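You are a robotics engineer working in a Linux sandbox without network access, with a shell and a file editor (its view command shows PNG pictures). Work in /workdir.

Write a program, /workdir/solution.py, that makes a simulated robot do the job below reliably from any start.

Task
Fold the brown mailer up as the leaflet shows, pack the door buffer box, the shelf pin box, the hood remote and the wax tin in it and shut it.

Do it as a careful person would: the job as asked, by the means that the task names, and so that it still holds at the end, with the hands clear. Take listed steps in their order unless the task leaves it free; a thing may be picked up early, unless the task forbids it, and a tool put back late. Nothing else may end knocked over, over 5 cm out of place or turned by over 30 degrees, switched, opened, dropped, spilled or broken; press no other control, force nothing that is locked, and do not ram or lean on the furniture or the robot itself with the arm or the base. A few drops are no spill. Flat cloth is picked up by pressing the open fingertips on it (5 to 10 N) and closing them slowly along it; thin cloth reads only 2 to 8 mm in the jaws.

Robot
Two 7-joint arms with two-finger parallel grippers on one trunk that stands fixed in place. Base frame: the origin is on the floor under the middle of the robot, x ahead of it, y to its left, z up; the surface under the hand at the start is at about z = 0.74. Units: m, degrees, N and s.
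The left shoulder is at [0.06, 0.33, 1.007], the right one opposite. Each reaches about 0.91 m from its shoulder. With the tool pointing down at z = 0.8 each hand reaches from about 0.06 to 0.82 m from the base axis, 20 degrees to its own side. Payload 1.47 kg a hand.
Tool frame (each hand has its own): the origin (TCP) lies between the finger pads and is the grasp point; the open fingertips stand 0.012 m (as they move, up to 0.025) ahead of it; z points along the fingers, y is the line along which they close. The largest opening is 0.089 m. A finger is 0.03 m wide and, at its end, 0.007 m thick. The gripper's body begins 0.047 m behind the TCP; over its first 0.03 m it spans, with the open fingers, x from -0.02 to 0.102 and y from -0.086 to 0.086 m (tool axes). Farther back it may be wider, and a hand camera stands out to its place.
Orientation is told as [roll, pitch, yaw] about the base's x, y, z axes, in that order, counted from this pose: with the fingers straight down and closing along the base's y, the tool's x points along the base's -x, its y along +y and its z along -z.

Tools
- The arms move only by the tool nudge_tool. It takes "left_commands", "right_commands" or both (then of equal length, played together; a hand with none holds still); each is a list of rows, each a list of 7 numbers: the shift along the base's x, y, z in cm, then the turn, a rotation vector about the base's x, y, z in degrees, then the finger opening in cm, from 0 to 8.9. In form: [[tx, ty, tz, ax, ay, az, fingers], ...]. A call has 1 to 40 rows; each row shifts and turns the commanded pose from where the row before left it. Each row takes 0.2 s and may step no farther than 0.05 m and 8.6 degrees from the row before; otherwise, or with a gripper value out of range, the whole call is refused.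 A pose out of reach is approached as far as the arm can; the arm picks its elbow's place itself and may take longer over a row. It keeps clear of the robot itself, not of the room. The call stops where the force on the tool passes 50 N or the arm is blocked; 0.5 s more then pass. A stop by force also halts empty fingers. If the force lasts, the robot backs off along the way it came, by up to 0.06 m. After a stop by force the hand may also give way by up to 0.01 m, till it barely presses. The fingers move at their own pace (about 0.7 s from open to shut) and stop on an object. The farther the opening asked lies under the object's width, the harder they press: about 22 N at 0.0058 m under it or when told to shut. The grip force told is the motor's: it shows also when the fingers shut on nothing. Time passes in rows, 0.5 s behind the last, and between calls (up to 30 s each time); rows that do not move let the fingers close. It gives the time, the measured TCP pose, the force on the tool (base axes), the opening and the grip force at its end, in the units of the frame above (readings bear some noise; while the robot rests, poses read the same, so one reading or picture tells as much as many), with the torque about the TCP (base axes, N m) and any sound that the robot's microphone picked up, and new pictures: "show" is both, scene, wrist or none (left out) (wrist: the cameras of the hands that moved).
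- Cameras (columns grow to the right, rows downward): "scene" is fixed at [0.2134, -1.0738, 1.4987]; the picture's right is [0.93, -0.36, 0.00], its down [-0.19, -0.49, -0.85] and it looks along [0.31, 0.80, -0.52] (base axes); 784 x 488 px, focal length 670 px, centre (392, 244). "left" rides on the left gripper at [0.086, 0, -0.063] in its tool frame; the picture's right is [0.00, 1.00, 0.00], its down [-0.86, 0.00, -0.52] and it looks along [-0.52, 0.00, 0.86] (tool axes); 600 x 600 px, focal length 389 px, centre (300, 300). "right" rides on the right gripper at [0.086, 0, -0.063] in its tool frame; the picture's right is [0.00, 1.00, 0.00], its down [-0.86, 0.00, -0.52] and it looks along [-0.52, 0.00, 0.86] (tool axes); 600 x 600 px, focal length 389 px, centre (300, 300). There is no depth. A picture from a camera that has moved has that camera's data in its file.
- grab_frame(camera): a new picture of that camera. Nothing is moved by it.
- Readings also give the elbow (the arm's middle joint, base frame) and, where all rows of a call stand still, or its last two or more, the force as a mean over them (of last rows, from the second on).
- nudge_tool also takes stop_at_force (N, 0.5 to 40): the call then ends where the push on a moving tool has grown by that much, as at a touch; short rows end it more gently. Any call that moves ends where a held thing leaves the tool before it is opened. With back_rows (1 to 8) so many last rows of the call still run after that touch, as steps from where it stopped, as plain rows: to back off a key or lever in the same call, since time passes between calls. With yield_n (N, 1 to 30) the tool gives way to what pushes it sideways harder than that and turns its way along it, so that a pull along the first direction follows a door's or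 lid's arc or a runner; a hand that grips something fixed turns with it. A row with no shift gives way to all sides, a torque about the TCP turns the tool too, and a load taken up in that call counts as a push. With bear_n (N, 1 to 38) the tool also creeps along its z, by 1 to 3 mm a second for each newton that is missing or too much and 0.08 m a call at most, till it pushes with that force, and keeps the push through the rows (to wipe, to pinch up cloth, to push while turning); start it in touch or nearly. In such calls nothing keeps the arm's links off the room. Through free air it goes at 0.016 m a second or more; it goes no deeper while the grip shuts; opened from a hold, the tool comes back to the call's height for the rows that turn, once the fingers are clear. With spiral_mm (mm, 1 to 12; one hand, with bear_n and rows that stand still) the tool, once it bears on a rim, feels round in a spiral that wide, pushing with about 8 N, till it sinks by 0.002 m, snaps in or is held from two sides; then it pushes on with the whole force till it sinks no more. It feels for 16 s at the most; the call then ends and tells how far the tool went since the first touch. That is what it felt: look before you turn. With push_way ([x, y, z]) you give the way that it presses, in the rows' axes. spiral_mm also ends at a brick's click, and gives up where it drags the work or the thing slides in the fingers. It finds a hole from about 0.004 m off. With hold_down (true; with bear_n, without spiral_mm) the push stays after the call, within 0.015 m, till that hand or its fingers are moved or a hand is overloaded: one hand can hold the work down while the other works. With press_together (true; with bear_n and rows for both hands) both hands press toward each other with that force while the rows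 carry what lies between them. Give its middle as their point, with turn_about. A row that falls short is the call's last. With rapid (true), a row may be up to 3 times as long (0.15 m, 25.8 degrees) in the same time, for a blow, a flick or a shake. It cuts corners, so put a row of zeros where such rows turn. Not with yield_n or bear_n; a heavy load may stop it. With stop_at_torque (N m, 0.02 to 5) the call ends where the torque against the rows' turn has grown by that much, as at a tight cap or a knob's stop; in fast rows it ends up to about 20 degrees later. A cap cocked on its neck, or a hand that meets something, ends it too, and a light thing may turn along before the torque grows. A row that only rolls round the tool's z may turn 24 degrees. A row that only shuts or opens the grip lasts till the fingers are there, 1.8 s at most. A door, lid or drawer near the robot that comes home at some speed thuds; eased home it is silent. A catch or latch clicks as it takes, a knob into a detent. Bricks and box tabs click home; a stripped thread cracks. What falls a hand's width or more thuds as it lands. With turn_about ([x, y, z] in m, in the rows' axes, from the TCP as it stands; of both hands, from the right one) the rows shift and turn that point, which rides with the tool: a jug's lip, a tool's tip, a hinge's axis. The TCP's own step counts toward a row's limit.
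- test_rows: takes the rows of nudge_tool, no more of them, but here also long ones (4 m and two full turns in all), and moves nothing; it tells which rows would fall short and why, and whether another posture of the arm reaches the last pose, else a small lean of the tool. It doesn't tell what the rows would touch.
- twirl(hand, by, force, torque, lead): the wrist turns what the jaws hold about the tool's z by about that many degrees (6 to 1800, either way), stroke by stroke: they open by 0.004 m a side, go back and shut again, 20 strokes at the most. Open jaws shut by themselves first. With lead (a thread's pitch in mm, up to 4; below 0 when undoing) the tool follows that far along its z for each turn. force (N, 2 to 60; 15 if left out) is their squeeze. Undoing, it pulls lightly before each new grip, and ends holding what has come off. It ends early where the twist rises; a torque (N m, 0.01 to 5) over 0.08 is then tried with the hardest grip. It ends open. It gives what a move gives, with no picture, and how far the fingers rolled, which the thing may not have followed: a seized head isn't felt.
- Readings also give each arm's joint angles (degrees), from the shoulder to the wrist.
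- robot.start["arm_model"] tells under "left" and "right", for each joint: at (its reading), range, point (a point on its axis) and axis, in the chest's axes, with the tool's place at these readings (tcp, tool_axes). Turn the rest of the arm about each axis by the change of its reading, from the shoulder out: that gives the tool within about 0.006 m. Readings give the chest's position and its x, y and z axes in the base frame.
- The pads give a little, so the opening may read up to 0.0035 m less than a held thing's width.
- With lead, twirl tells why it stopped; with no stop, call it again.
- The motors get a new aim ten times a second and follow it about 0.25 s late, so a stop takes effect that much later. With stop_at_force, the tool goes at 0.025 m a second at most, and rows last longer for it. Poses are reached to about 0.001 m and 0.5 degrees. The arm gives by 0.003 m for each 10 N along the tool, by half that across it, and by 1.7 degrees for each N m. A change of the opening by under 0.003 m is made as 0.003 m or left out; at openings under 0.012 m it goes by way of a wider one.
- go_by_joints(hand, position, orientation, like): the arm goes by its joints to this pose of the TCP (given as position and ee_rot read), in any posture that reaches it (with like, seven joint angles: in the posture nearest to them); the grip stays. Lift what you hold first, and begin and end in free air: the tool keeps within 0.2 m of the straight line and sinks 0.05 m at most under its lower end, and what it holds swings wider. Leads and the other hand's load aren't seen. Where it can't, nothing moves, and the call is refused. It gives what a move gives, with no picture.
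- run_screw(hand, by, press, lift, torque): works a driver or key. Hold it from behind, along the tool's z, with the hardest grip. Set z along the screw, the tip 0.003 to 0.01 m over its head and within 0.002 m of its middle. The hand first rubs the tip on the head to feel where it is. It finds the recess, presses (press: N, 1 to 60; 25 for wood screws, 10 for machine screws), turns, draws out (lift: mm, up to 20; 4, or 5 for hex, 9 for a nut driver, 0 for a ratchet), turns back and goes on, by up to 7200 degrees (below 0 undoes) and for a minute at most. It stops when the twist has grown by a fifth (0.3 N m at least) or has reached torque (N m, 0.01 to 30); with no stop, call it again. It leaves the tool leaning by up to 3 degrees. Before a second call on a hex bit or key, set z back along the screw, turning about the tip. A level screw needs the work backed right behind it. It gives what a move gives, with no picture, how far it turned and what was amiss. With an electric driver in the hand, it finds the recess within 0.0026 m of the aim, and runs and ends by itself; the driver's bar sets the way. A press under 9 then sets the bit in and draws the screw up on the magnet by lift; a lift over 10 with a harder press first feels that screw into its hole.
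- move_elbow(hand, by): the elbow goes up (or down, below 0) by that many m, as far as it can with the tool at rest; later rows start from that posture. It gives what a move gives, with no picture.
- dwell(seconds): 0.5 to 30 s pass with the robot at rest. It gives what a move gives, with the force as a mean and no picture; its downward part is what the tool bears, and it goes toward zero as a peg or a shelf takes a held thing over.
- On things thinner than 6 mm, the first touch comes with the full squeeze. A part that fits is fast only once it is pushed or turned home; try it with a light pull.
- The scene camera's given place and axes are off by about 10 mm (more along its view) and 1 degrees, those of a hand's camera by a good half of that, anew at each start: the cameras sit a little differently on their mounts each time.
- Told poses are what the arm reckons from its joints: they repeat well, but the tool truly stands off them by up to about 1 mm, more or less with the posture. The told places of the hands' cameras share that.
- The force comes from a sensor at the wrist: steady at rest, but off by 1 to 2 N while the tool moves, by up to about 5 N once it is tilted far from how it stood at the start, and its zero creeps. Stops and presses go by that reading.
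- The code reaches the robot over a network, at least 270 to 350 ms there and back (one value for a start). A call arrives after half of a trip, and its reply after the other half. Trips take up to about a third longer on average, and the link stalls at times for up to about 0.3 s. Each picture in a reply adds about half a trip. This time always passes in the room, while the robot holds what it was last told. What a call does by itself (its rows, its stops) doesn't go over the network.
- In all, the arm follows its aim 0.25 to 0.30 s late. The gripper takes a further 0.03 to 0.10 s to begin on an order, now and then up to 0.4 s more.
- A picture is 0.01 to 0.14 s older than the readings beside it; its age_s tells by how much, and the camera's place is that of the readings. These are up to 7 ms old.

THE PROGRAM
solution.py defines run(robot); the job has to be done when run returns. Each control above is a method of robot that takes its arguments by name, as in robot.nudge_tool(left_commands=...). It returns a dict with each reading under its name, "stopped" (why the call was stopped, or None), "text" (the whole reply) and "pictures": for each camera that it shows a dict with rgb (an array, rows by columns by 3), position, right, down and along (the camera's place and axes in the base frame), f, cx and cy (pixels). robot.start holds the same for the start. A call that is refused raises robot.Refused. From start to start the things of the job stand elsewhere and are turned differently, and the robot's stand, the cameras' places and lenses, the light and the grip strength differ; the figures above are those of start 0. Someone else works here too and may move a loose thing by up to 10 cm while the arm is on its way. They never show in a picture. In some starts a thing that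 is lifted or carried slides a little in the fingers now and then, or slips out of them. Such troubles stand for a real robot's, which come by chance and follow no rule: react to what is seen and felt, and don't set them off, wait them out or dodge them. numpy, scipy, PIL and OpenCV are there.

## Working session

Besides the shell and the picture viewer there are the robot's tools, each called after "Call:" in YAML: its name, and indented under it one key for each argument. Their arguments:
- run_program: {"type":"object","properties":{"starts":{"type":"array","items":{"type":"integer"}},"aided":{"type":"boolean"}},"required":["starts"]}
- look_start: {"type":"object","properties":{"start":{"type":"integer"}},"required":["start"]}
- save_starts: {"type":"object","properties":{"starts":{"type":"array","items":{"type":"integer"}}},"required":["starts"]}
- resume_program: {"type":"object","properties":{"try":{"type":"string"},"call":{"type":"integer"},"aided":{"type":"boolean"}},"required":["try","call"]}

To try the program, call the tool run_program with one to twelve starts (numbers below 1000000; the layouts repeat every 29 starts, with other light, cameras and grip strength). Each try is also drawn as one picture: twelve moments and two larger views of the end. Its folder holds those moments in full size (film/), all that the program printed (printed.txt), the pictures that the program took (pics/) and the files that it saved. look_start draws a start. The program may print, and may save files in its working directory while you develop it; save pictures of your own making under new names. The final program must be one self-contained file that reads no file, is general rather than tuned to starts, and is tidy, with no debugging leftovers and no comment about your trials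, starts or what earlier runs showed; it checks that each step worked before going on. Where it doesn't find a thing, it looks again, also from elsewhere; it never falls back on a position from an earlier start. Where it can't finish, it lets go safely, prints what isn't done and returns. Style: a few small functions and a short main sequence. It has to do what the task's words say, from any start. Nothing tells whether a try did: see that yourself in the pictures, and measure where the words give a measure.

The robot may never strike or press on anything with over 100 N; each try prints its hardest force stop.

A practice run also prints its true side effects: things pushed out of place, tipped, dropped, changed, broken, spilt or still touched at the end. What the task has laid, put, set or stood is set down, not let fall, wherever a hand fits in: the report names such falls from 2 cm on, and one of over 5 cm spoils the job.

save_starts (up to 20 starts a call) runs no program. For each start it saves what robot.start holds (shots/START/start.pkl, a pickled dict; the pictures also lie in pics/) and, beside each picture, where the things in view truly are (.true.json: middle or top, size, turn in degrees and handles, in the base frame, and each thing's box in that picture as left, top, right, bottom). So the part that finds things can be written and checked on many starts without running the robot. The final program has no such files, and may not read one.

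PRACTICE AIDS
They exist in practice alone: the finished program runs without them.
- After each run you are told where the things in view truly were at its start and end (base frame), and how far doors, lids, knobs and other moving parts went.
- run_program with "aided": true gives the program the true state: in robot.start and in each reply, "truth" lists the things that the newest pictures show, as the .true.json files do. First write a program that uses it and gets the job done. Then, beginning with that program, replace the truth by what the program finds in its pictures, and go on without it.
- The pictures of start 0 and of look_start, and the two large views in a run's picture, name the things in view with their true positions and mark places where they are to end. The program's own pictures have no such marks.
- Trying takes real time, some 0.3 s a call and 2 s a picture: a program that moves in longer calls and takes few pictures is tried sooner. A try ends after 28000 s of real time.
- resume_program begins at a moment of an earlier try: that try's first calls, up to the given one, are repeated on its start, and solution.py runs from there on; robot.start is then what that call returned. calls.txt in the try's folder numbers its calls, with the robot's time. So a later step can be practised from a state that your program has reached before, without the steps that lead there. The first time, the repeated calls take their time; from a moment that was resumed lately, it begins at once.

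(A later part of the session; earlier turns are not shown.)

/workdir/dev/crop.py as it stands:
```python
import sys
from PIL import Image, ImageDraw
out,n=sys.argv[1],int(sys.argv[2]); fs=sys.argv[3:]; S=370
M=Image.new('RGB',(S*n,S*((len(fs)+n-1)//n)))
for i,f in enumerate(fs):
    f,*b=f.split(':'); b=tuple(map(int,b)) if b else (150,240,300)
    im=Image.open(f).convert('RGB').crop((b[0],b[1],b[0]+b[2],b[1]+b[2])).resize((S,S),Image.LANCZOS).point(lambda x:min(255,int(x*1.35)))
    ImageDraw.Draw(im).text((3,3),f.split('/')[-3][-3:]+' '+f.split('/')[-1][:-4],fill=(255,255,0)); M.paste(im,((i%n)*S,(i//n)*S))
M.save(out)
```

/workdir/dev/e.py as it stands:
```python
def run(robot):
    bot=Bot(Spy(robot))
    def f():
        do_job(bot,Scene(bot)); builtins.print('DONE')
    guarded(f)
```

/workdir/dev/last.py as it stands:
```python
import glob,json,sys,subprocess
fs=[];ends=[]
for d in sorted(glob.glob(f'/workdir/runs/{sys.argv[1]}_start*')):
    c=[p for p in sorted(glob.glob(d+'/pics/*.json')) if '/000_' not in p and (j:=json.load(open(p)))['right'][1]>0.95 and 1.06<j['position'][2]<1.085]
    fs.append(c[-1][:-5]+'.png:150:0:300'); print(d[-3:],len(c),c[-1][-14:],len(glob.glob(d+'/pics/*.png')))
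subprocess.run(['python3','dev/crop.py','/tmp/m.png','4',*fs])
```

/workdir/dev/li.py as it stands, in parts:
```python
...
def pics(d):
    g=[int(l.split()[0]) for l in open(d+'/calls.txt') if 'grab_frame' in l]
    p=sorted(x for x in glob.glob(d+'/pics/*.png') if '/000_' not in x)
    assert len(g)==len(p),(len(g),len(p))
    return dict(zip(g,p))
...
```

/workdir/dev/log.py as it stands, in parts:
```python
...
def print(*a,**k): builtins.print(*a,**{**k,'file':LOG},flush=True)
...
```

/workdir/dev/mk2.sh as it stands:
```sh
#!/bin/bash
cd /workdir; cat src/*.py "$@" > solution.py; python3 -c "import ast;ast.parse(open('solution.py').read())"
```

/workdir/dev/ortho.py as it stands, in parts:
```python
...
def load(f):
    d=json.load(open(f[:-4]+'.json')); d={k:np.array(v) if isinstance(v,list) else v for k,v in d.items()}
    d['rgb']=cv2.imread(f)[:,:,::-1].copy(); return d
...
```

View /tmp/m.png

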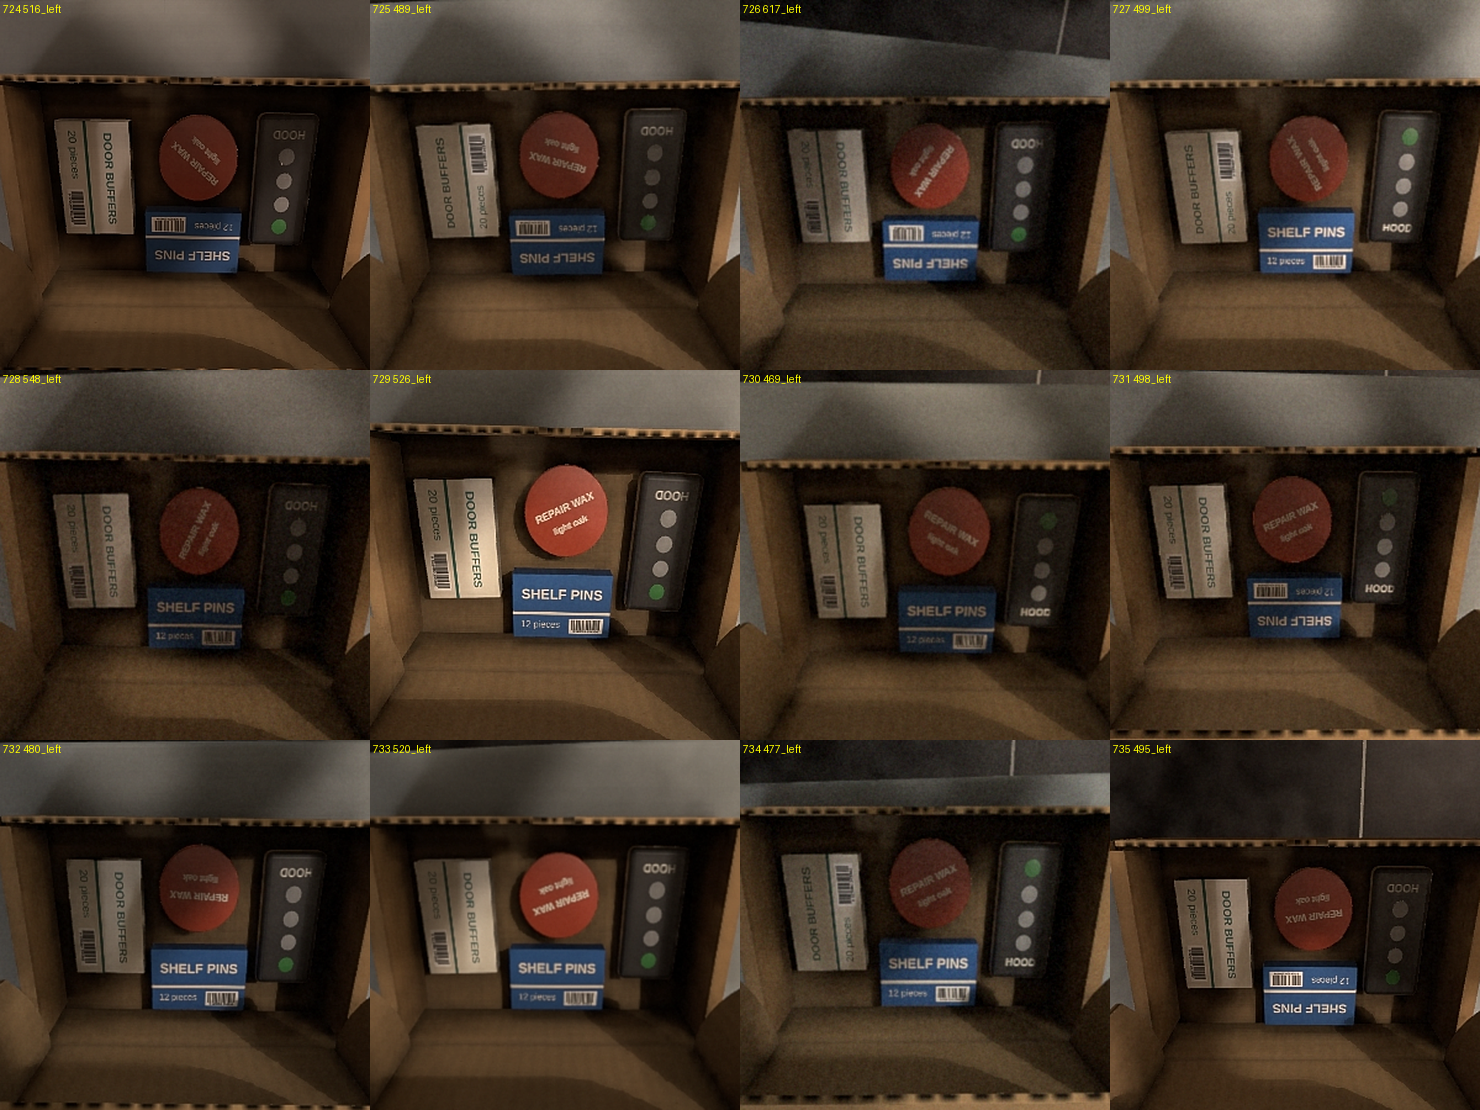

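View /workdir/runs/112_start726/film.png

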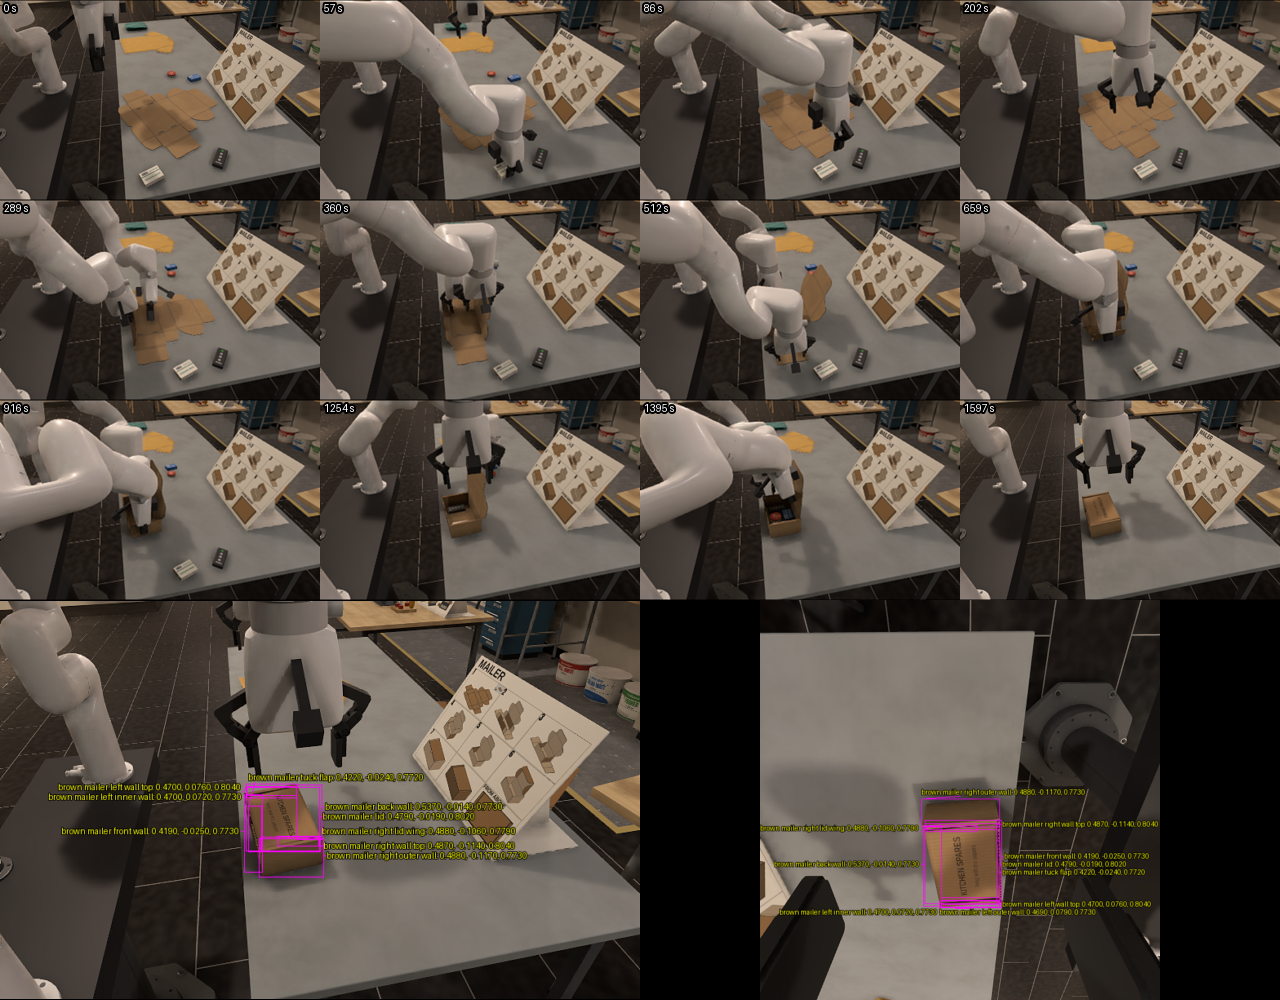

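```bash
cd /workdir
cat > dev/seq.py <<'EOF'
import sys,json; sys.path.insert(0,'/workdir/dev'); from li import pics
import numpy as np
d='/workdir/runs/'+sys.argv[1]; P=pics(d); T={int(l.split()[0]):float(l.split()[1]) for l in open(d+'/calls.txt') if l[0].isdigit()}
print(' | '.join(f"{k} {T[k]:.0f}s {p.split('/')[-1][:5]} {(np.array(json.load(open(p[:-4]+'.json'))['position'])*1000-(0,0,740)).round().astype(int).tolist()}".replace(', ',',') for k,p in P.items() if int(sys.argv[2])<=T[k]<=int(sys.argv[3]) and 'left' in p or int(sys.argv[2])<=T[k]<=int(sys.argv[3]) and k-1 not in P))
EOF
python3 dev/seq.py 112_start726 380 1320; echo; python3 dev/seq.py 112_start728 0 1100
```

```text
146 406s 174_l [501,320,313] | 165 468s 195_l [500,320,314] | 183 528s 215_l [501,318,314] | 216 622s 251_l [486,158,144] | 221 641s 256_l [489,158,138] | 222 641s 257_l [489,158,138] | 224 644s 259_l [490,158,140] | 226 646s 261_l [490,159,138] | 228 648s 263_l [490,159,137] | 233 660s 269_l [489,157,143] | 234 660s 270_l [489,157,143] | 239 678s 275_l [475,159,138] | 240 678s 276_l [475,159,138] | 242 682s 278_l [477,158,138] | 244 683s 280_l [478,159,136] | 249 696s 286_l [477,156,147] | 250 697s 287_l [477,156,147] | 257 717s 294_l [501,320,311] | 270 757s 308_l [458,160,144] | 275 775s 314_l [459,158,139] | 276 776s 315_l [459,158,139] | 278 779s 317_l [462,158,140] | 280 780s 319_l [462,158,139] | 282 783s 321_l [462,158,140] | 294 814s 333_l [487,324,312] | 310 870s 351_l [458,159,145] | 315 892s 356_l [460,158,138] | 316 892s 357_l [460,158,138] | 318 895s 359_l [463,158,139] | 320 897s 361_l [462,158,139] | 340 937s 382_l [462,159,138] | 342 940s 384_l [464,158,139] | 366 993s 409_l [488,324,313] | 419 1116s 464_l [490,326,314] | 422 1120s 467_r [661,-354,230] | 424 1124s 469_r [662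,-354,160] | 440 1165s 486_r [414,-26,334] | 444 1180s 490_l [490,325,404] | 447 1187s 493_r [668,-279,231] | 449 1191s 496_r [664,-279,161] | 464 1226s 511_r [414,-26,334] | 467 1237s 514_l [489,325,403] | 470 1245s 517_l [692,484,228] | 472 1248s 519_l [691,484,158] | 487 1289s 535_l [413,-25,333] | 491 1303s 539_l [491,324,402] | 494 1311s 542_l [693,403,231] | 496 1313s 544_l [690,401,162]

6 7s 007_l [298,204,465] | 9 14s 011_l [706,169,355] | 12 18s 014_l [558,200,382] | 15 42s 019_r [846,-355,252] | 17 46s 021_r [843,-356,181] | 26 62s 033_r [796,-372,231] | 28 66s 035_r [793,-372,161] | 31 73s 039_l [442,210,229] | 33 76s 042_l [442,211,159] | 42 94s 053_l [412,396,228] | 44 97s 056_l [412,396,158] | 55 124s 070_l [494,281,312] | 70 168s 089_l [500,286,311] | 99 234s 124_l [502,284,313] | 113 269s 140_l [501,285,314] | 116 273s 144_l [572,313,231] | 118 275s 146_l [570,312,161] | 127 288s 156_l [596,313,231] | 129 290s 158_l [595,313,161] | 148 351s 180_l [501,284,314] | 166 413s 201_l [502,285,314] | 198 503s 237_l [498,124,145] | 203 520s 242_l [499,124,139] | 204 521s 243_l [499,124,139] | 206 525s 245_l [500,124,139] | 208 528s 247_l [502,123,140] | 234 587s 275_l [500,286,313] | 289 707s 334_l [504,284,314] | 292 712s 337_r [794,-373,232] | 294 716s 339_r [793,-374,162] | 302 732s 348_l [560,201,381] | 305 760s 351_l [705,171,356] | 308 796s 355_l [296,205,466] | 311 829s 358_l [504,281,403] | 314 834s 361_r [814,-464,235] | 316 838s 363_r [813,-464,163] | 325 855s 373_r [785,-453,231] | 327 859s 375_r [785,-453,161] | 330 864s 378_r [785,-453,230] | 332 868s 380_r [785,-453,161] | 347 906s 396_r [428,-55,332] | 350 916s 399_l [504,281,404] | 353 924s 402_r [534,-591,232] | 355 928s 404_r [534,-590,162] | 371 969s 421_r [428,-55,334] | 374 980s 424_l [504,281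,404] | 377 989s 428_l [413,394,228] | 379 993s 430_l [413,395,158] | 390 1026s 441_l [562,199,380] | 393 1034s 444_l [503,282,404] | 396 1039s 447_l [562,266,229] | 398 1042s 450_l [561,268,159] | 413 1079s 465_l [427,-55,333] | 417 1092s 469_l [504,282,404] | 420 1100s 473_l [594,312,231]
```

```bash
cd /workdir && sed -n 160,343p src/f_fold.py
```

```text
# ---------------------------------------------------------------- rolling the side walls in

def flap_point(outer, top, inner, along):
    """How far out from the side's crease, and how high, a point on the inner wall's back lies."""
    return (63.1 * level(outer) + 6.7 * level(top) + along * level(inner) + 1.5 * level(inner - 90))[:2] + (0, 1.5)


def shut_at(frame, s, out, z):
    """Shut fingertips with their inner face this far out from the side's crease."""
    return frame.pose((-8, s * (105.3 + out), z), attitude(180))


def astride(frame, s, out, z, width, lean=0):
    """Open fingers astride the side wall, the inner one this far out from its crease."""
    return frame.pose((-8, s * (98.3 + out), z), attitude(180, lean, s * 90), width, (0, -s, 0))


def raising_pose(frame, s, angle, shut, gap=0):
    """The outer finger's pad, or the shut fingers, wedge the flap up by its end and then push on its back."""
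    outer = ramp(angle, [22, 67, 94, 136], [0, 14, 45, 92])
    out, z = flap_point(outer, outer + ramp(angle, [22, 67], [0, 10]), angle, 60.4) - 16.4 * level(max(angle, 77))[:2]
    out += gap + 7 * shut - ramp(angle, [20, 28, 70, 100], [5, 8, 8, 0])
    return frame.pose((-5, s * (98.3 + out), z), attitude(180, 13, s * 90),
                      0 if shut else ramp(angle, [40, 80], [60, 26]), (0, s, 0))


def push_ears_in(bot, frame, s):
    """A rising side flap jams under the ears of upright walls if they stick out."""
    come_down(bot, s, shut_at(frame, s, 40, 28), 100)
    bot.move(s, shut_at(frame, s, -12, 28), shut_at(frame, s, 40, 28), step=12)


def raise_flap(bot, frame, s, angle):
    """Pry a side flap off the table, unless it is off, and push it over. Tells whether it came along."""
    out, up = level(s * 90), angle > 45
    if angle < 15 and not pry(bot, frame, s, 228.5 * out, 165.5 * out, out, attitude(180, 6, s * 90), 7.5, 63):
        return False
    start = min(angle, 85) if up else 20
    first = raising_pose(frame, s, start, up, 28 if up else 17)
    bot.move(s, first.at_height(bot.aim[s].at[2] - TABLE), first)
    bot.move(s, *[raising_pose(frame, s, a, up) for a in span(start, 136, 4)], step=8)
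    back_over = [astride(frame, s, out, 122, bot.aim[s].width) for out in (20, 105)]
    bot.move(s, *back_over, shut_at(frame, s, 90, 79), step=20)
    return True


def rolling_pose(frame, s, angle):
    out, z = flap_point(90, ramp(angle, [185, 215], [155, 180]), angle, ramp(angle, [185, 215, 245], [37, 44, 55]))
    return astride(frame, s, out, z, 2 - out, ramp(angle, [185, 215], [13, 0]))


def drawing_pose(frame, h, depth, wall, press):
    """Open fingertips on the bevels of two ears, this far from their walls, which stand at this angle."""
    u, z, _ = rot(UP, wall) @ (73.9 - 0.53 * depth, depth, 0)
    tips = (0, h * ramp(wall, [60, 90], [100, 92]), z + 1.5)
    return pressed(h, frame.pose(tips, attitude(h * 90), min(104 + 2 * u, OPEN)), press)


def draw_ears(bot, frame, h, *stations):
    """Bear on two ears and close the fingers. The grip is quicker than the arm, so it is told a row late."""
    top = drawing_pose(frame, h, *stations[0][:2], 0)
    way = [drawing_pose(frame, h, *each) for a, b in zip(stations, stations[1:])
           for each in np.linspace(a, b, int(np.abs(np.subtract(a, b)).sum() / 2))]
    bot.move(h, bot.aim[h].shifted(25 * UP), top.shifted(20 * UP))
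    bot.touch(h, top)
    bot.move(h, way[0], *[pose.opened(before.width) for before, pose in zip(way, way[1:])], way[-1])


def see_walls(bot, h, mailer):
    """The mailer as the hand that holds its ears sees it, and the angles of its front and back walls."""
    views = [bot.view(h)]
    for name in ('front', 'back'):
        mailer = choose_folds(views, mailer, any_angle(name, 87, 80))
    mailer, _ = fit_mailer(views, mailer, ['front', 'back'])
    return mailer, mailer.folds['front'], mailer.folds['back']


def ease_walls(bot, h, mailer):
    """A side wall that rolls in drags the front wall inward and jams on it, unless that starts short of upright:
    rock the hand that holds the ears off it till it does. Tells whether both walls are seen to stand right."""
    for _ in range(6):
        mailer, front, back = see_walls(bot, h, mailer)
        if front < 87.3 or back < 84:
            return min(front, back) >= 84
        rock, aim = min(0.55 * (front - 86), 2.5), bot.aim[h]
        eased = aim.rocked(rot(mailer.frame.axes[:, 1], rock)).shifted(mailer.frame.axes @ (-1.5, 0, 0.12 * rock))
        bot.move(h, eased.opened(aim.width + 3), step=1.5)
    return False


def stand_walls_up(bot, scene, h):
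    """Draw the front and back walls in by their ears, shifting toward one that lags: a side wall only rolls in
    between upright ones. Tells whether they are seen to be held so."""
    draw_ears(bot, scene.frame, h, (44, 54, 2), (44, 84, 3))
    (mailer, _, _), shift = see_walls(bot, h, scene.mailer), -0.5
    for _ in range(4):
        draw_ears(bot, Frame(*mailer.frame.world((shift, 0, 0))[:2], mailer.frame.yaw), h,
                  (33, 66, 3), (38, 88, 4.5), (43, 92, 4.5))
        mailer, front, back = see_walls(bot, h, mailer)
        if ease_walls(bot, h, mailer):
            return True
        shift += np.clip((front - back) / 4, -2, 2)
    return False


def iron_top(bot, frame, s):
    """Push the flap upright, crease its top over the ears and open the fingers astride it.
    Tells whether the top came down flat."""
    bot.move(s, shut_at(frame, s, 90, 79))
    bot.move(s, *[shut_at(frame, s, *at) for at in ((-2, 79), (-8, 75), (-14, 70), (-16, 66))], step=5)
    bot.move(s, pressed(s, shut_at(frame, s, -19, 66), 11), step=3)
    flat = 60 < frame.local(bot.tip(s))[2] < 67.5
    bot.move(s, shut_at(frame, s, -15, 65), step=6)
    if flat:
        bot.move(s, astride(frame, s, -30, 70, 70), astride(frame, s, -30, 69, 70, 13), step=6, turn=4)
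    return flat


def catch_flap(bot, frame, s):
    """Stand a flap that has been rolled before up again, between the open fingers."""
    above, *way = [frame.pose((-8, s * (98.3 + out), z), attitude(180, 20, s * 90), 80, (0, s, 0))
                   for out, z in ((65, 110), (65, 40), (30, 50), (2, 54))]
    bot.move(s, above)
    return bot.move(s, *way, step=8)


def roll_in(bot, frame, s):
    """Lead the inner wall down, squeeze it to the outer one, draw its tabs into their slots and press them home.
    Tells whether they clicked."""
    clicks = bot.clicks
    bot.move(s, *[rolling_pose(frame, s, a) for a in span(185, 245, 6)], step=6, turn=4)
    bot.move(s, *[astride(frame, s, out, 14.5, width) for out, width in ((-18, 20), (-12, 14), (-3, 0))], step=3)
    thickness, squeezing = bot.grip(s, 0), bot.aim[s]
    if thickness < 11:
        bot.move(s, pressed(s, squeezing, 10), step=2)
        bot.move(s, pressed(s, squeezing, 3), step=3)
    bot.grip(s, thickness + 35)
    bot.shift(s, 112 * UP)
    if thickness < 11:
        bot.grip(s, 0)
        bot.move(s, shut_at(frame, s, -10, 80))
        bot.move(s, shut_at(frame, s, -10, 67), step=4)
        bot.move(s, pressed(s, shut_at(frame, s, -10, 66), 20), step=4)
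        bot.move(s, pressed(s, bot.aim[s], np.clip((38 - bot.force(s)[2]) / 1.4, 0, 9)), step=4)
        bot.let_up([s], 60)
    return bot.clicks > clicks


def flap_angle(scene, s):
    return sum(scene.folds[name, s] for name in ('outer', 'top', 'inner'))


def roll_till_it_clicks(bot, scene, s, second):
    return roll_in(bot, scene.frame, s) or any(
        (second or ease_walls(bot, -s, scene.mailer)) and catch_flap(bot, scene.frame, s)
        and roll_in(bot, scene.frame, s) for _ in range(2))


def fold_side(bot, scene, s):
    """The other hand holds the floor and then the other ears; or, once it is there, the other side wall."""
    def shaped(outer, top, inner):
        return {**{name: folds[name] for name in ('front', 'back')},
                ('outer', s): outer, ('top', s): top, ('inner', s): inner}

    frame, folds, second = scene.frame, scene.folds, flap_angle(scene, -s) > 250
    rolled_before, sprung = folds['inner', s] > 45, shaped(48, 45, 61)
    home = {**shaped(90, 90, 90), 'front': 90, 'back': 90, ('front ear', s): 89, ('back ear', s): 89}
    choices = [sprung, home] if rolled_before else [
        shaped(*each) for each in ((45, 10, 22), (50, 35, 22), (15, 5, 30), (0, 0, 22), (0, 0, 0))]
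    park(bot, frame, {s: 180, -s: -s * 90}, width=30)
    pin_down(bot, -s, frame.pose((-6, -s * 95, 66), attitude(-s * 90)) if second
             else frame.pose((0, -s * 35, 6), attitude(-s * 90, 24, -s * 90), 30))
    if folds['front'] > 75 and folds['outer', s] < 22:
        push_ears_in(bot, frame, s)
    if folds['outer', s] > 30 or raise_flap(bot, frame, s, flap_angle(scene, s)):
        if not second:
            bot.let_up([-s], 90)
        if (second or stand_walls_up(bot, scene, -s)) and (catch_flap if rolled_before else iron_top)(bot, frame, s):
            choices = [home] if roll_till_it_clicks(bot, scene, s, second) else [sprung, home]
    bot.let_up([s], 60)
    bot.let_up([-s], 50)
    scene.check(choices)
```

```bash
cd /workdir && P=runs/112_start726/pics; python3 dev/crop.py /tmp/m.png 4 $P/251_left.png:100:150:400 $P/263_left.png:100:150:400 $P/269_left.png:100:150:400 $P/280_left.png:100:150:400 $P/286_left.png:100:150:400 $P/294_left.png:150:250:330 $P/295_right.png:150:250:330 $P/321_left.png:100:150:400 $P/333_left.png:150:250:330 $P/334_right.png:150:250:330 $P/361_left.png:100:150:400 $P/410_right.png:150:250:330
```

```text
(no output)
```

View /tmp/m.png

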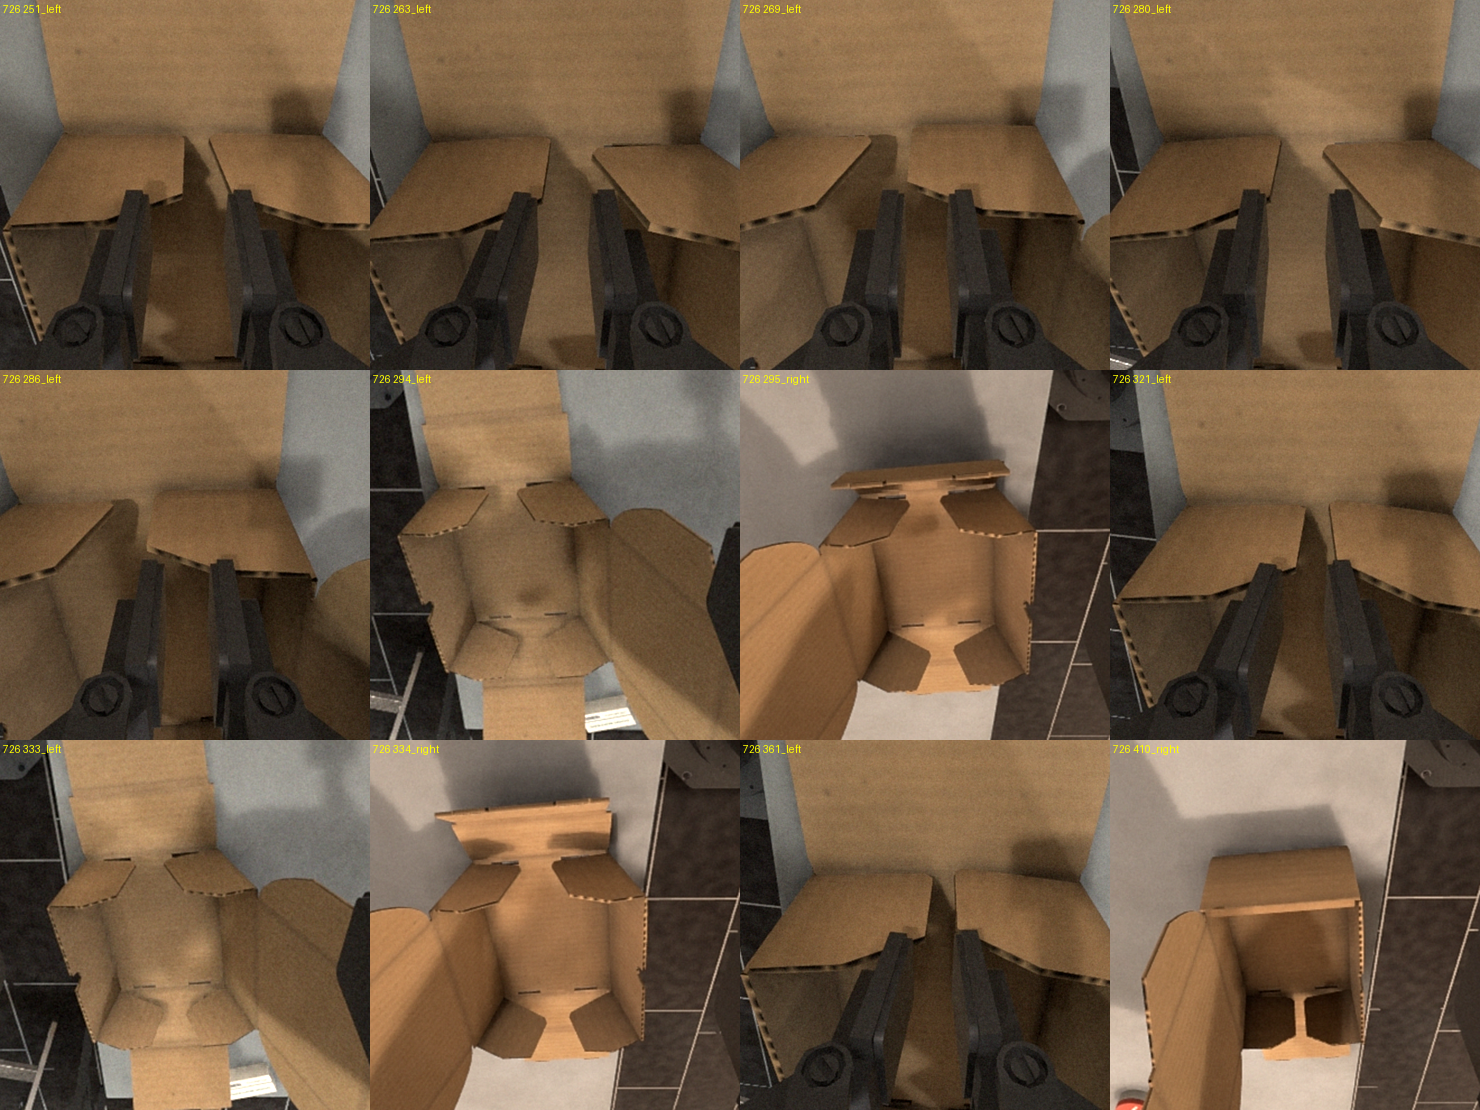

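```bash
cd /workdir
dev/mk2.sh dev/log.py dev/e.py
```

```text
(no output)
```

Call:
run_program:
  starts: [736,737,738,739,740,741,742,743,744,747,748,749]
  aided: true

```text
start 736: the program ran to its end; ended at 1209 s after 474 calls; force stops 0; side effects: none; picture: runs/113_start736/film.png
truly, at the start (base frame, m): brown mailer middle [0.558, -0.044, 0.741], turned -106.0 degrees; door buffer box middle [0.725, -0.304, 0.748], turned 145.0 degrees; brown mailer inside top [0.562, -0.045, 0.743], turned -106.0 degrees; shelf pin box middle [0.835, 0.205, 0.749], turned -15.0 degrees; hood remote middle [0.597, -0.361, 0.748], turned -70.0 degrees; wax tin middle [0.473, 0.245, 0.749], turned -75.0 degrees; brown mailer left front ear middle [0.506, 0.097, 0.741], turned to -0.0 degrees (shut 90.0, open 0.0); brown mailer left inner wall middle [0.613, 0.148, 0.741], turned to 0.0 degrees (shut 90.0, open 0.0); brown mailer left wall top middle [0.604, 0.115, 0.741], turned to 0.0 degrees (shut 90.0, open 0.0); brown mailer left outer wall middle [0.594, 0.081, 0.741], turned to -0.0 degrees (shut 90.0, open 0.0); brown mailer front wall middle [0.471, -0.019, 0.741], turned to 0.0 degrees (shut 90.0, open 0.0); brown mailer left back ear middle [0.677, 0.048, 0.741], turned to 0.0 degrees (shut 90.0, open 0.0); brown mailer back wall middle [0.645, -0.069, 0.741], turned to -0.0 degrees (shut 90.0, open 0.0); brown mailer left lid wing middle [0.762, 0.013, 0.741], turned to 0.0 degrees (shut 90.0, open 0.0); brown mailer right front ear middle [0.439, -0.136, 0.741], turned to -0.0 degrees (shut 90.0, open 0.0); brown mailer right outer wall middle [0.523, -0.169, 0.741], turned to -0.0 degrees (shut 90.0, open 0.0)
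truly, at the end (base frame, m): brown mailer right wall top middle [0.487, -0.137, 0.804], turned to 93.0 degrees (shut 90.0, open 0.0); brown mailer left wall top middle [0.488, 0.053, 0.805], turned to 83.6 degrees (shut 90.0, open 0.0); brown mailer right outer wall middle [0.487, -0.141, 0.773], turned to 89.6 degrees (shut 90.0, open 0.0); brown mailer right lid wing middle [0.487, -0.129, 0.779], turned to 89.0 degrees (shut 90.0, open 0.0); brown mailer left outer wall middle [0.488, 0.056, 0.773], turned to 89.6 degrees (shut 90.0, open 0.0); brown mailer right inner wall middle [0.487, -0.133, 0.773], turned to 86.4 degrees (shut 90.0, open 0.0); brown mailer left lid wing middle [0.489, 0.045, 0.779], turned to 89.1 degrees (shut 90.0, open 0.0); brown mailer left inner wall middle [0.488, 0.049, 0.774], turned to 95.7 degrees (shut 90.0, open 0.0); brown mailer lid middle [0.488, -0.042, 0.802], turned to 91.2 degrees (shut 90.0, open 0.0); brown mailer back wall middle [0.546, -0.043, 0.773], turned to 91.1 degrees (shut 90.0, open 0.0); brown mailer front wall middle [0.428, -0.042, 0.773], turned to 89.2 degrees (shut 90.0, open 0.0); brown mailer tuck flap middle [0.431, -0.042, 0.772], turned to 88.4 degrees (shut 90.0, open 0.0)
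truly, parts that move: brown mailer left front ear turns from 90 (shut) to 0 (open) degrees: -0 at the start, -1.4 to 135.1 on the way, 89.5 at the end; brown mailer left inner wall turns from 90 (shut) to 0 (open) degrees: 0 at the start, 0 to 108.3 on the way, 95.7 at the end; brown mailer left wall top turns from 90 (shut) to 0 (open) degrees: 0 at the start, -0.1 to 98.1 on the way, 83.6 at the end; brown mailer left outer wall turns from 90 (shut) to 0 (open) degrees: -0 at the start, -0 to 90.4 on the way, 89.6 at the end; brown mailer front wall turns from 90 (shut) to 0 (open) degrees: 0 at the start, 0 to 135.3 on the way, 89.2 at the end; brown mailer left back ear turns from 90 (shut) to 0 (open) degrees: 0 at the start, -2.4 to 131.3 on the way, 89.5 at the end; brown mailer back wall turns from 90 (shut) to 0 (open) degrees: -0 at the start, -0 to 91.2 on the way, 91.1 at the end; brown mailer left lid wing turns from 90 (shut) to 0 (open) degrees: 0 at the start, 0 to 164.2 on the way, 89.1 at the end
DONE

start 737: the program ran to its end; ended at 1172 s after 463 calls; force stops 0; side effects: none; picture: runs/113_start737/film.png
truly, at the start (base frame, m): brown mailer middle [0.524, 0.02, 0.741], turned -84.0 degrees; door buffer box middle [0.565, -0.295, 0.748], turned 115.0 degrees; brown mailer inside top [0.528, 0.02, 0.743], turned -84.0 degrees; shelf pin box middle [0.659, 0.27, 0.749], turned 62.0 degrees; hood remote middle [0.778, -0.258, 0.748], turned 92.0 degrees; wax tin middle [0.596, 0.382, 0.749], turned -95.0 degrees; brown mailer right front ear middle [0.448, -0.11, 0.741], turned to -0.0 degrees (shut 90.0, open 0.0); brown mailer right wall top middle [0.541, -0.144, 0.741], turned to 0.0 degrees (shut 90.0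, open 0.0); brown mailer right inner wall middle [0.545, -0.178, 0.741], turned to 0.0 degrees (shut 90.0, open 0.0); brown mailer right outer wall middle [0.538, -0.109, 0.741], turned to -0.0 degrees (shut 90.0, open 0.0); brown mailer left front ear middle [0.423, 0.131, 0.741], turned to -0.0 degrees (shut 90.0, open 0.0); brown mailer left wall top middle [0.507, 0.184, 0.741], turned to 0.0 degrees (shut 90.0, open 0.0); brown mailer left outer wall middle [0.511, 0.149, 0.741], turned to -0.0 degrees (shut 90.0, open 0.0); brown mailer front wall middle [0.434, 0.011, 0.741], turned to 0.0 degrees (shut 90.0, open 0.0); brown mailer left inner wall middle [0.504, 0.218, 0.741], turned to 0.0 degrees (shut 90.0, open 0.0); brown mailer right back ear middle [0.625, -0.091, 0.741], turned to 0.0 degrees (shut 90.0, open 0.0)
truly, at the end (base frame, m): brown mailer right wall top middle [0.494, -0.075, 0.804], turned to 93.5 degrees (shut 90.0, open 0.0); brown mailer left wall top middle [0.486, 0.116, 0.804], turned to 91.1 degrees (shut 90.0, open 0.0); brown mailer right outer wall middle [0.494, -0.078, 0.773], turned to 89.6 degrees (shut 90.0, open 0.0); brown mailer right lid wing middle [0.494, -0.067, 0.779], turned to 89.0 degrees (shut 90.0, open 0.0); brown mailer left outer wall middle [0.486, 0.119, 0.773], turned to 89.6 degrees (shut 90.0, open 0.0); brown mailer left lid wing middle [0.487, 0.108, 0.779], turned to 89.1 degrees (shut 90.0, open 0.0); brown mailer right inner wall middle [0.494, -0.071, 0.773], turned to 85.8 degrees (shut 90.0, open 0.0); brown mailer left inner wall middle [0.486, 0.112, 0.773], turned to 88.3 degrees (shut 90.0, open 0.0); brown mailer lid middle [0.49, 0.02, 0.802], turned to 91.2 degrees (shut 90.0, open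 0.0); brown mailer back wall middle [0.548, 0.023, 0.773], turned to 91.1 degrees (shut 90.0, open 0.0); brown mailer front wall middle [0.431, 0.018, 0.773], turned to 89.3 degrees (shut 90.0, open 0.0); brown mailer tuck flap middle [0.434, 0.018, 0.772], turned to 88.4 degrees (shut 90.0, open 0.0)
truly, parts that move: brown mailer right front ear turns from 90 (shut) to 0 (open) degrees: -0 at the start, -1.3 to 137 on the way, 89.5 at the end; brown mailer right wall top turns from 90 (shut) to 0 (open) degrees: 0 at the start, -0.1 to 98.9 on the way, 93.5 at the end; brown mailer right inner wall turns from 90 (shut) to 0 (open) degrees: 0 at the start, 0 to 108.4 on the way, 85.8 at the end; brown mailer right outer wall turns from 90 (shut) to 0 (open) degrees: -0 at the start, -0.2 to 90.7 on the way, 89.6 at the end; brown mailer left front ear turns from 90 (shut) to 0 (open) degrees: -0 at the start, -1.3 to 132.8 on the way, 89.5 at the end; brown mailer left wall top turns from 90 (shut) to 0 (open) degrees: 0 at the start, -0.7 to 98.1 on the way, 91.1 at the end; brown mailer left outer wall turns from 90 (shut) to 0 (open) degrees: -0 at the start, -0 to 90.4 on the way, 89.6 at the end; brown mailer front wall turns from 90 (shut) to 0 (open) degrees: 0 at the start, 0 to 135.3 on the way, 89.3 at the end
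DONE

start 738: the program ran to its end; ended at 1190 s after 462 calls; force stops 0; side effects: none; picture: runs/113_start738/film.png
truly, at the start (base frame, m): brown mailer middle [0.584, -0.102, 0.741], turned -63.0 degrees; door buffer box middle [0.666, -0.427, 0.748], turned -109.0 degrees; brown mailer inside top [0.587, -0.101, 0.743], turned -63.0 degrees; shelf pin box middle [0.567, 0.193, 0.749], turned -73.0 degrees; hood remote middle [0.521, -0.466, 0.748], turned -118.0 degrees; wax tin middle [0.717, 0.163, 0.749], turned 145.0 degrees; brown mailer left inner wall middle [0.494, 0.075, 0.741], turned to 0.0 degrees (shut 90.0, open 0.0); brown mailer right front ear middle [0.559, -0.251, 0.741], turned to -0.0 degrees (shut 90.0, open 0.0); brown mailer left wall top middle [0.509, 0.045, 0.741], turned to 0.0 degrees (shut 90.0, open 0.0); brown mailer left outer wall middle [0.525, 0.014, 0.741], turned to -0.0 degrees (shut 90.0, open 0.0); brown mailer left front ear middle [0.449, -0.035, 0.741], turned to -0.0 degrees (shut 90.0, open 0.0); brown mailer front wall middle [0.503, -0.143, 0.741], turned to 0.0 degrees (shut 90.0, open 0.0); brown mailer left back ear middle [0.609, 0.046, 0.741], turned to 0.0 degrees (shut 90.0, open 0.0); brown mailer right wall top middle [0.658, -0.25, 0.741], turned to 0.0 degrees (shut 90.0, open 0.0); brown mailer right outer wall middle [0.642, -0.218, 0.741], turned to -0.0 degrees (shut 90.0, open 0.0); brown mailer right inner wall middle [0.674, -0.28, 0.741], turned to 0.0 degrees (shut 90.0, open 0.0)
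truly, at the end (base frame, m): brown mailer right wall top middle [0.517, -0.162, 0.804], turned to 93.1 degrees (shut 90.0, open 0.0); brown mailer left wall top middle [0.52, 0.028, 0.804], turned to 91.3 degrees (shut 90.0, open 0.0); brown mailer right outer wall middle [0.517, -0.166, 0.773], turned to 89.6 degrees (shut 90.0, open 0.0); brown mailer right lid wing middle [0.518, -0.154, 0.779], turned to 89.0 degrees (shut 90.0, open 0.0); brown mailer left outer wall middle [0.52, 0.031, 0.773], turned to 89.6 degrees (shut 90.0, open 0.0); brown mailer left lid wing middle [0.52, 0.02, 0.779], turned to 89.0 degrees (shut 90.0, open 0.0); brown mailer right inner wall middle [0.517, -0.158, 0.773], turned to 86.2 degrees (shut 90.0, open 0.0); brown mailer left inner wall middle [0.52, 0.024, 0.773], turned to 88.1 degrees (shut 90.0, open 0.0); brown mailer lid middle [0.519, -0.067, 0.802], turned to 91.1 degrees (shut 90.0, open 0.0); brown mailer back wall middle [0.577, -0.068, 0.773], turned to 91.2 degrees (shut 90.0, open 0.0); brown mailer front wall middle [0.459, -0.066, 0.773], turned to 89.2 degrees (shut 90.0, open 0.0); brown mailer tuck flap middle [0.462, -0.066, 0.772], turned to 88.5 degrees (shut 90.0, open 0.0)
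truly, parts that move: brown mailer left inner wall turns from 90 (shut) to 0 (open) degrees: 0 at the start, 0 to 108.7 on the way, 88.1 at the end; brown mailer right front ear turns from 90 (shut) to 0 (open) degrees: -0 at the start, -1.7 to 135.9 on the way, 89.5 at the end; brown mailer left wall top turns from 90 (shut) to 0 (open) degrees: 0 at the start, -0.7 to 98.2 on the way, 91.3 at the end; brown mailer left outer wall turns from 90 (shut) to 0 (open) degrees: -0 at the start, -0 to 90.4 on the way, 89.6 at the end; brown mailer left front ear turns from 90 (shut) to 0 (open) degrees: -0 at the start, -1.7 to 135.9 on the way, 89.5 at the end; brown mailer front wall turns from 90 (shut) to 0 (open) degrees: 0 at the start, 0 to 135.5 on the way, 89.2 at the end; brown mailer left back ear turns from 90 (shut) to 0 (open) degrees: 0 at the start, -2.3 to 134.5 on the way, 89.5 at the end; brown mailer right wall top turns from 90 (shut) to 0 (open) degrees: 0 at the start, -0.6 to 99 on the way, 93.1 at the end
DONE

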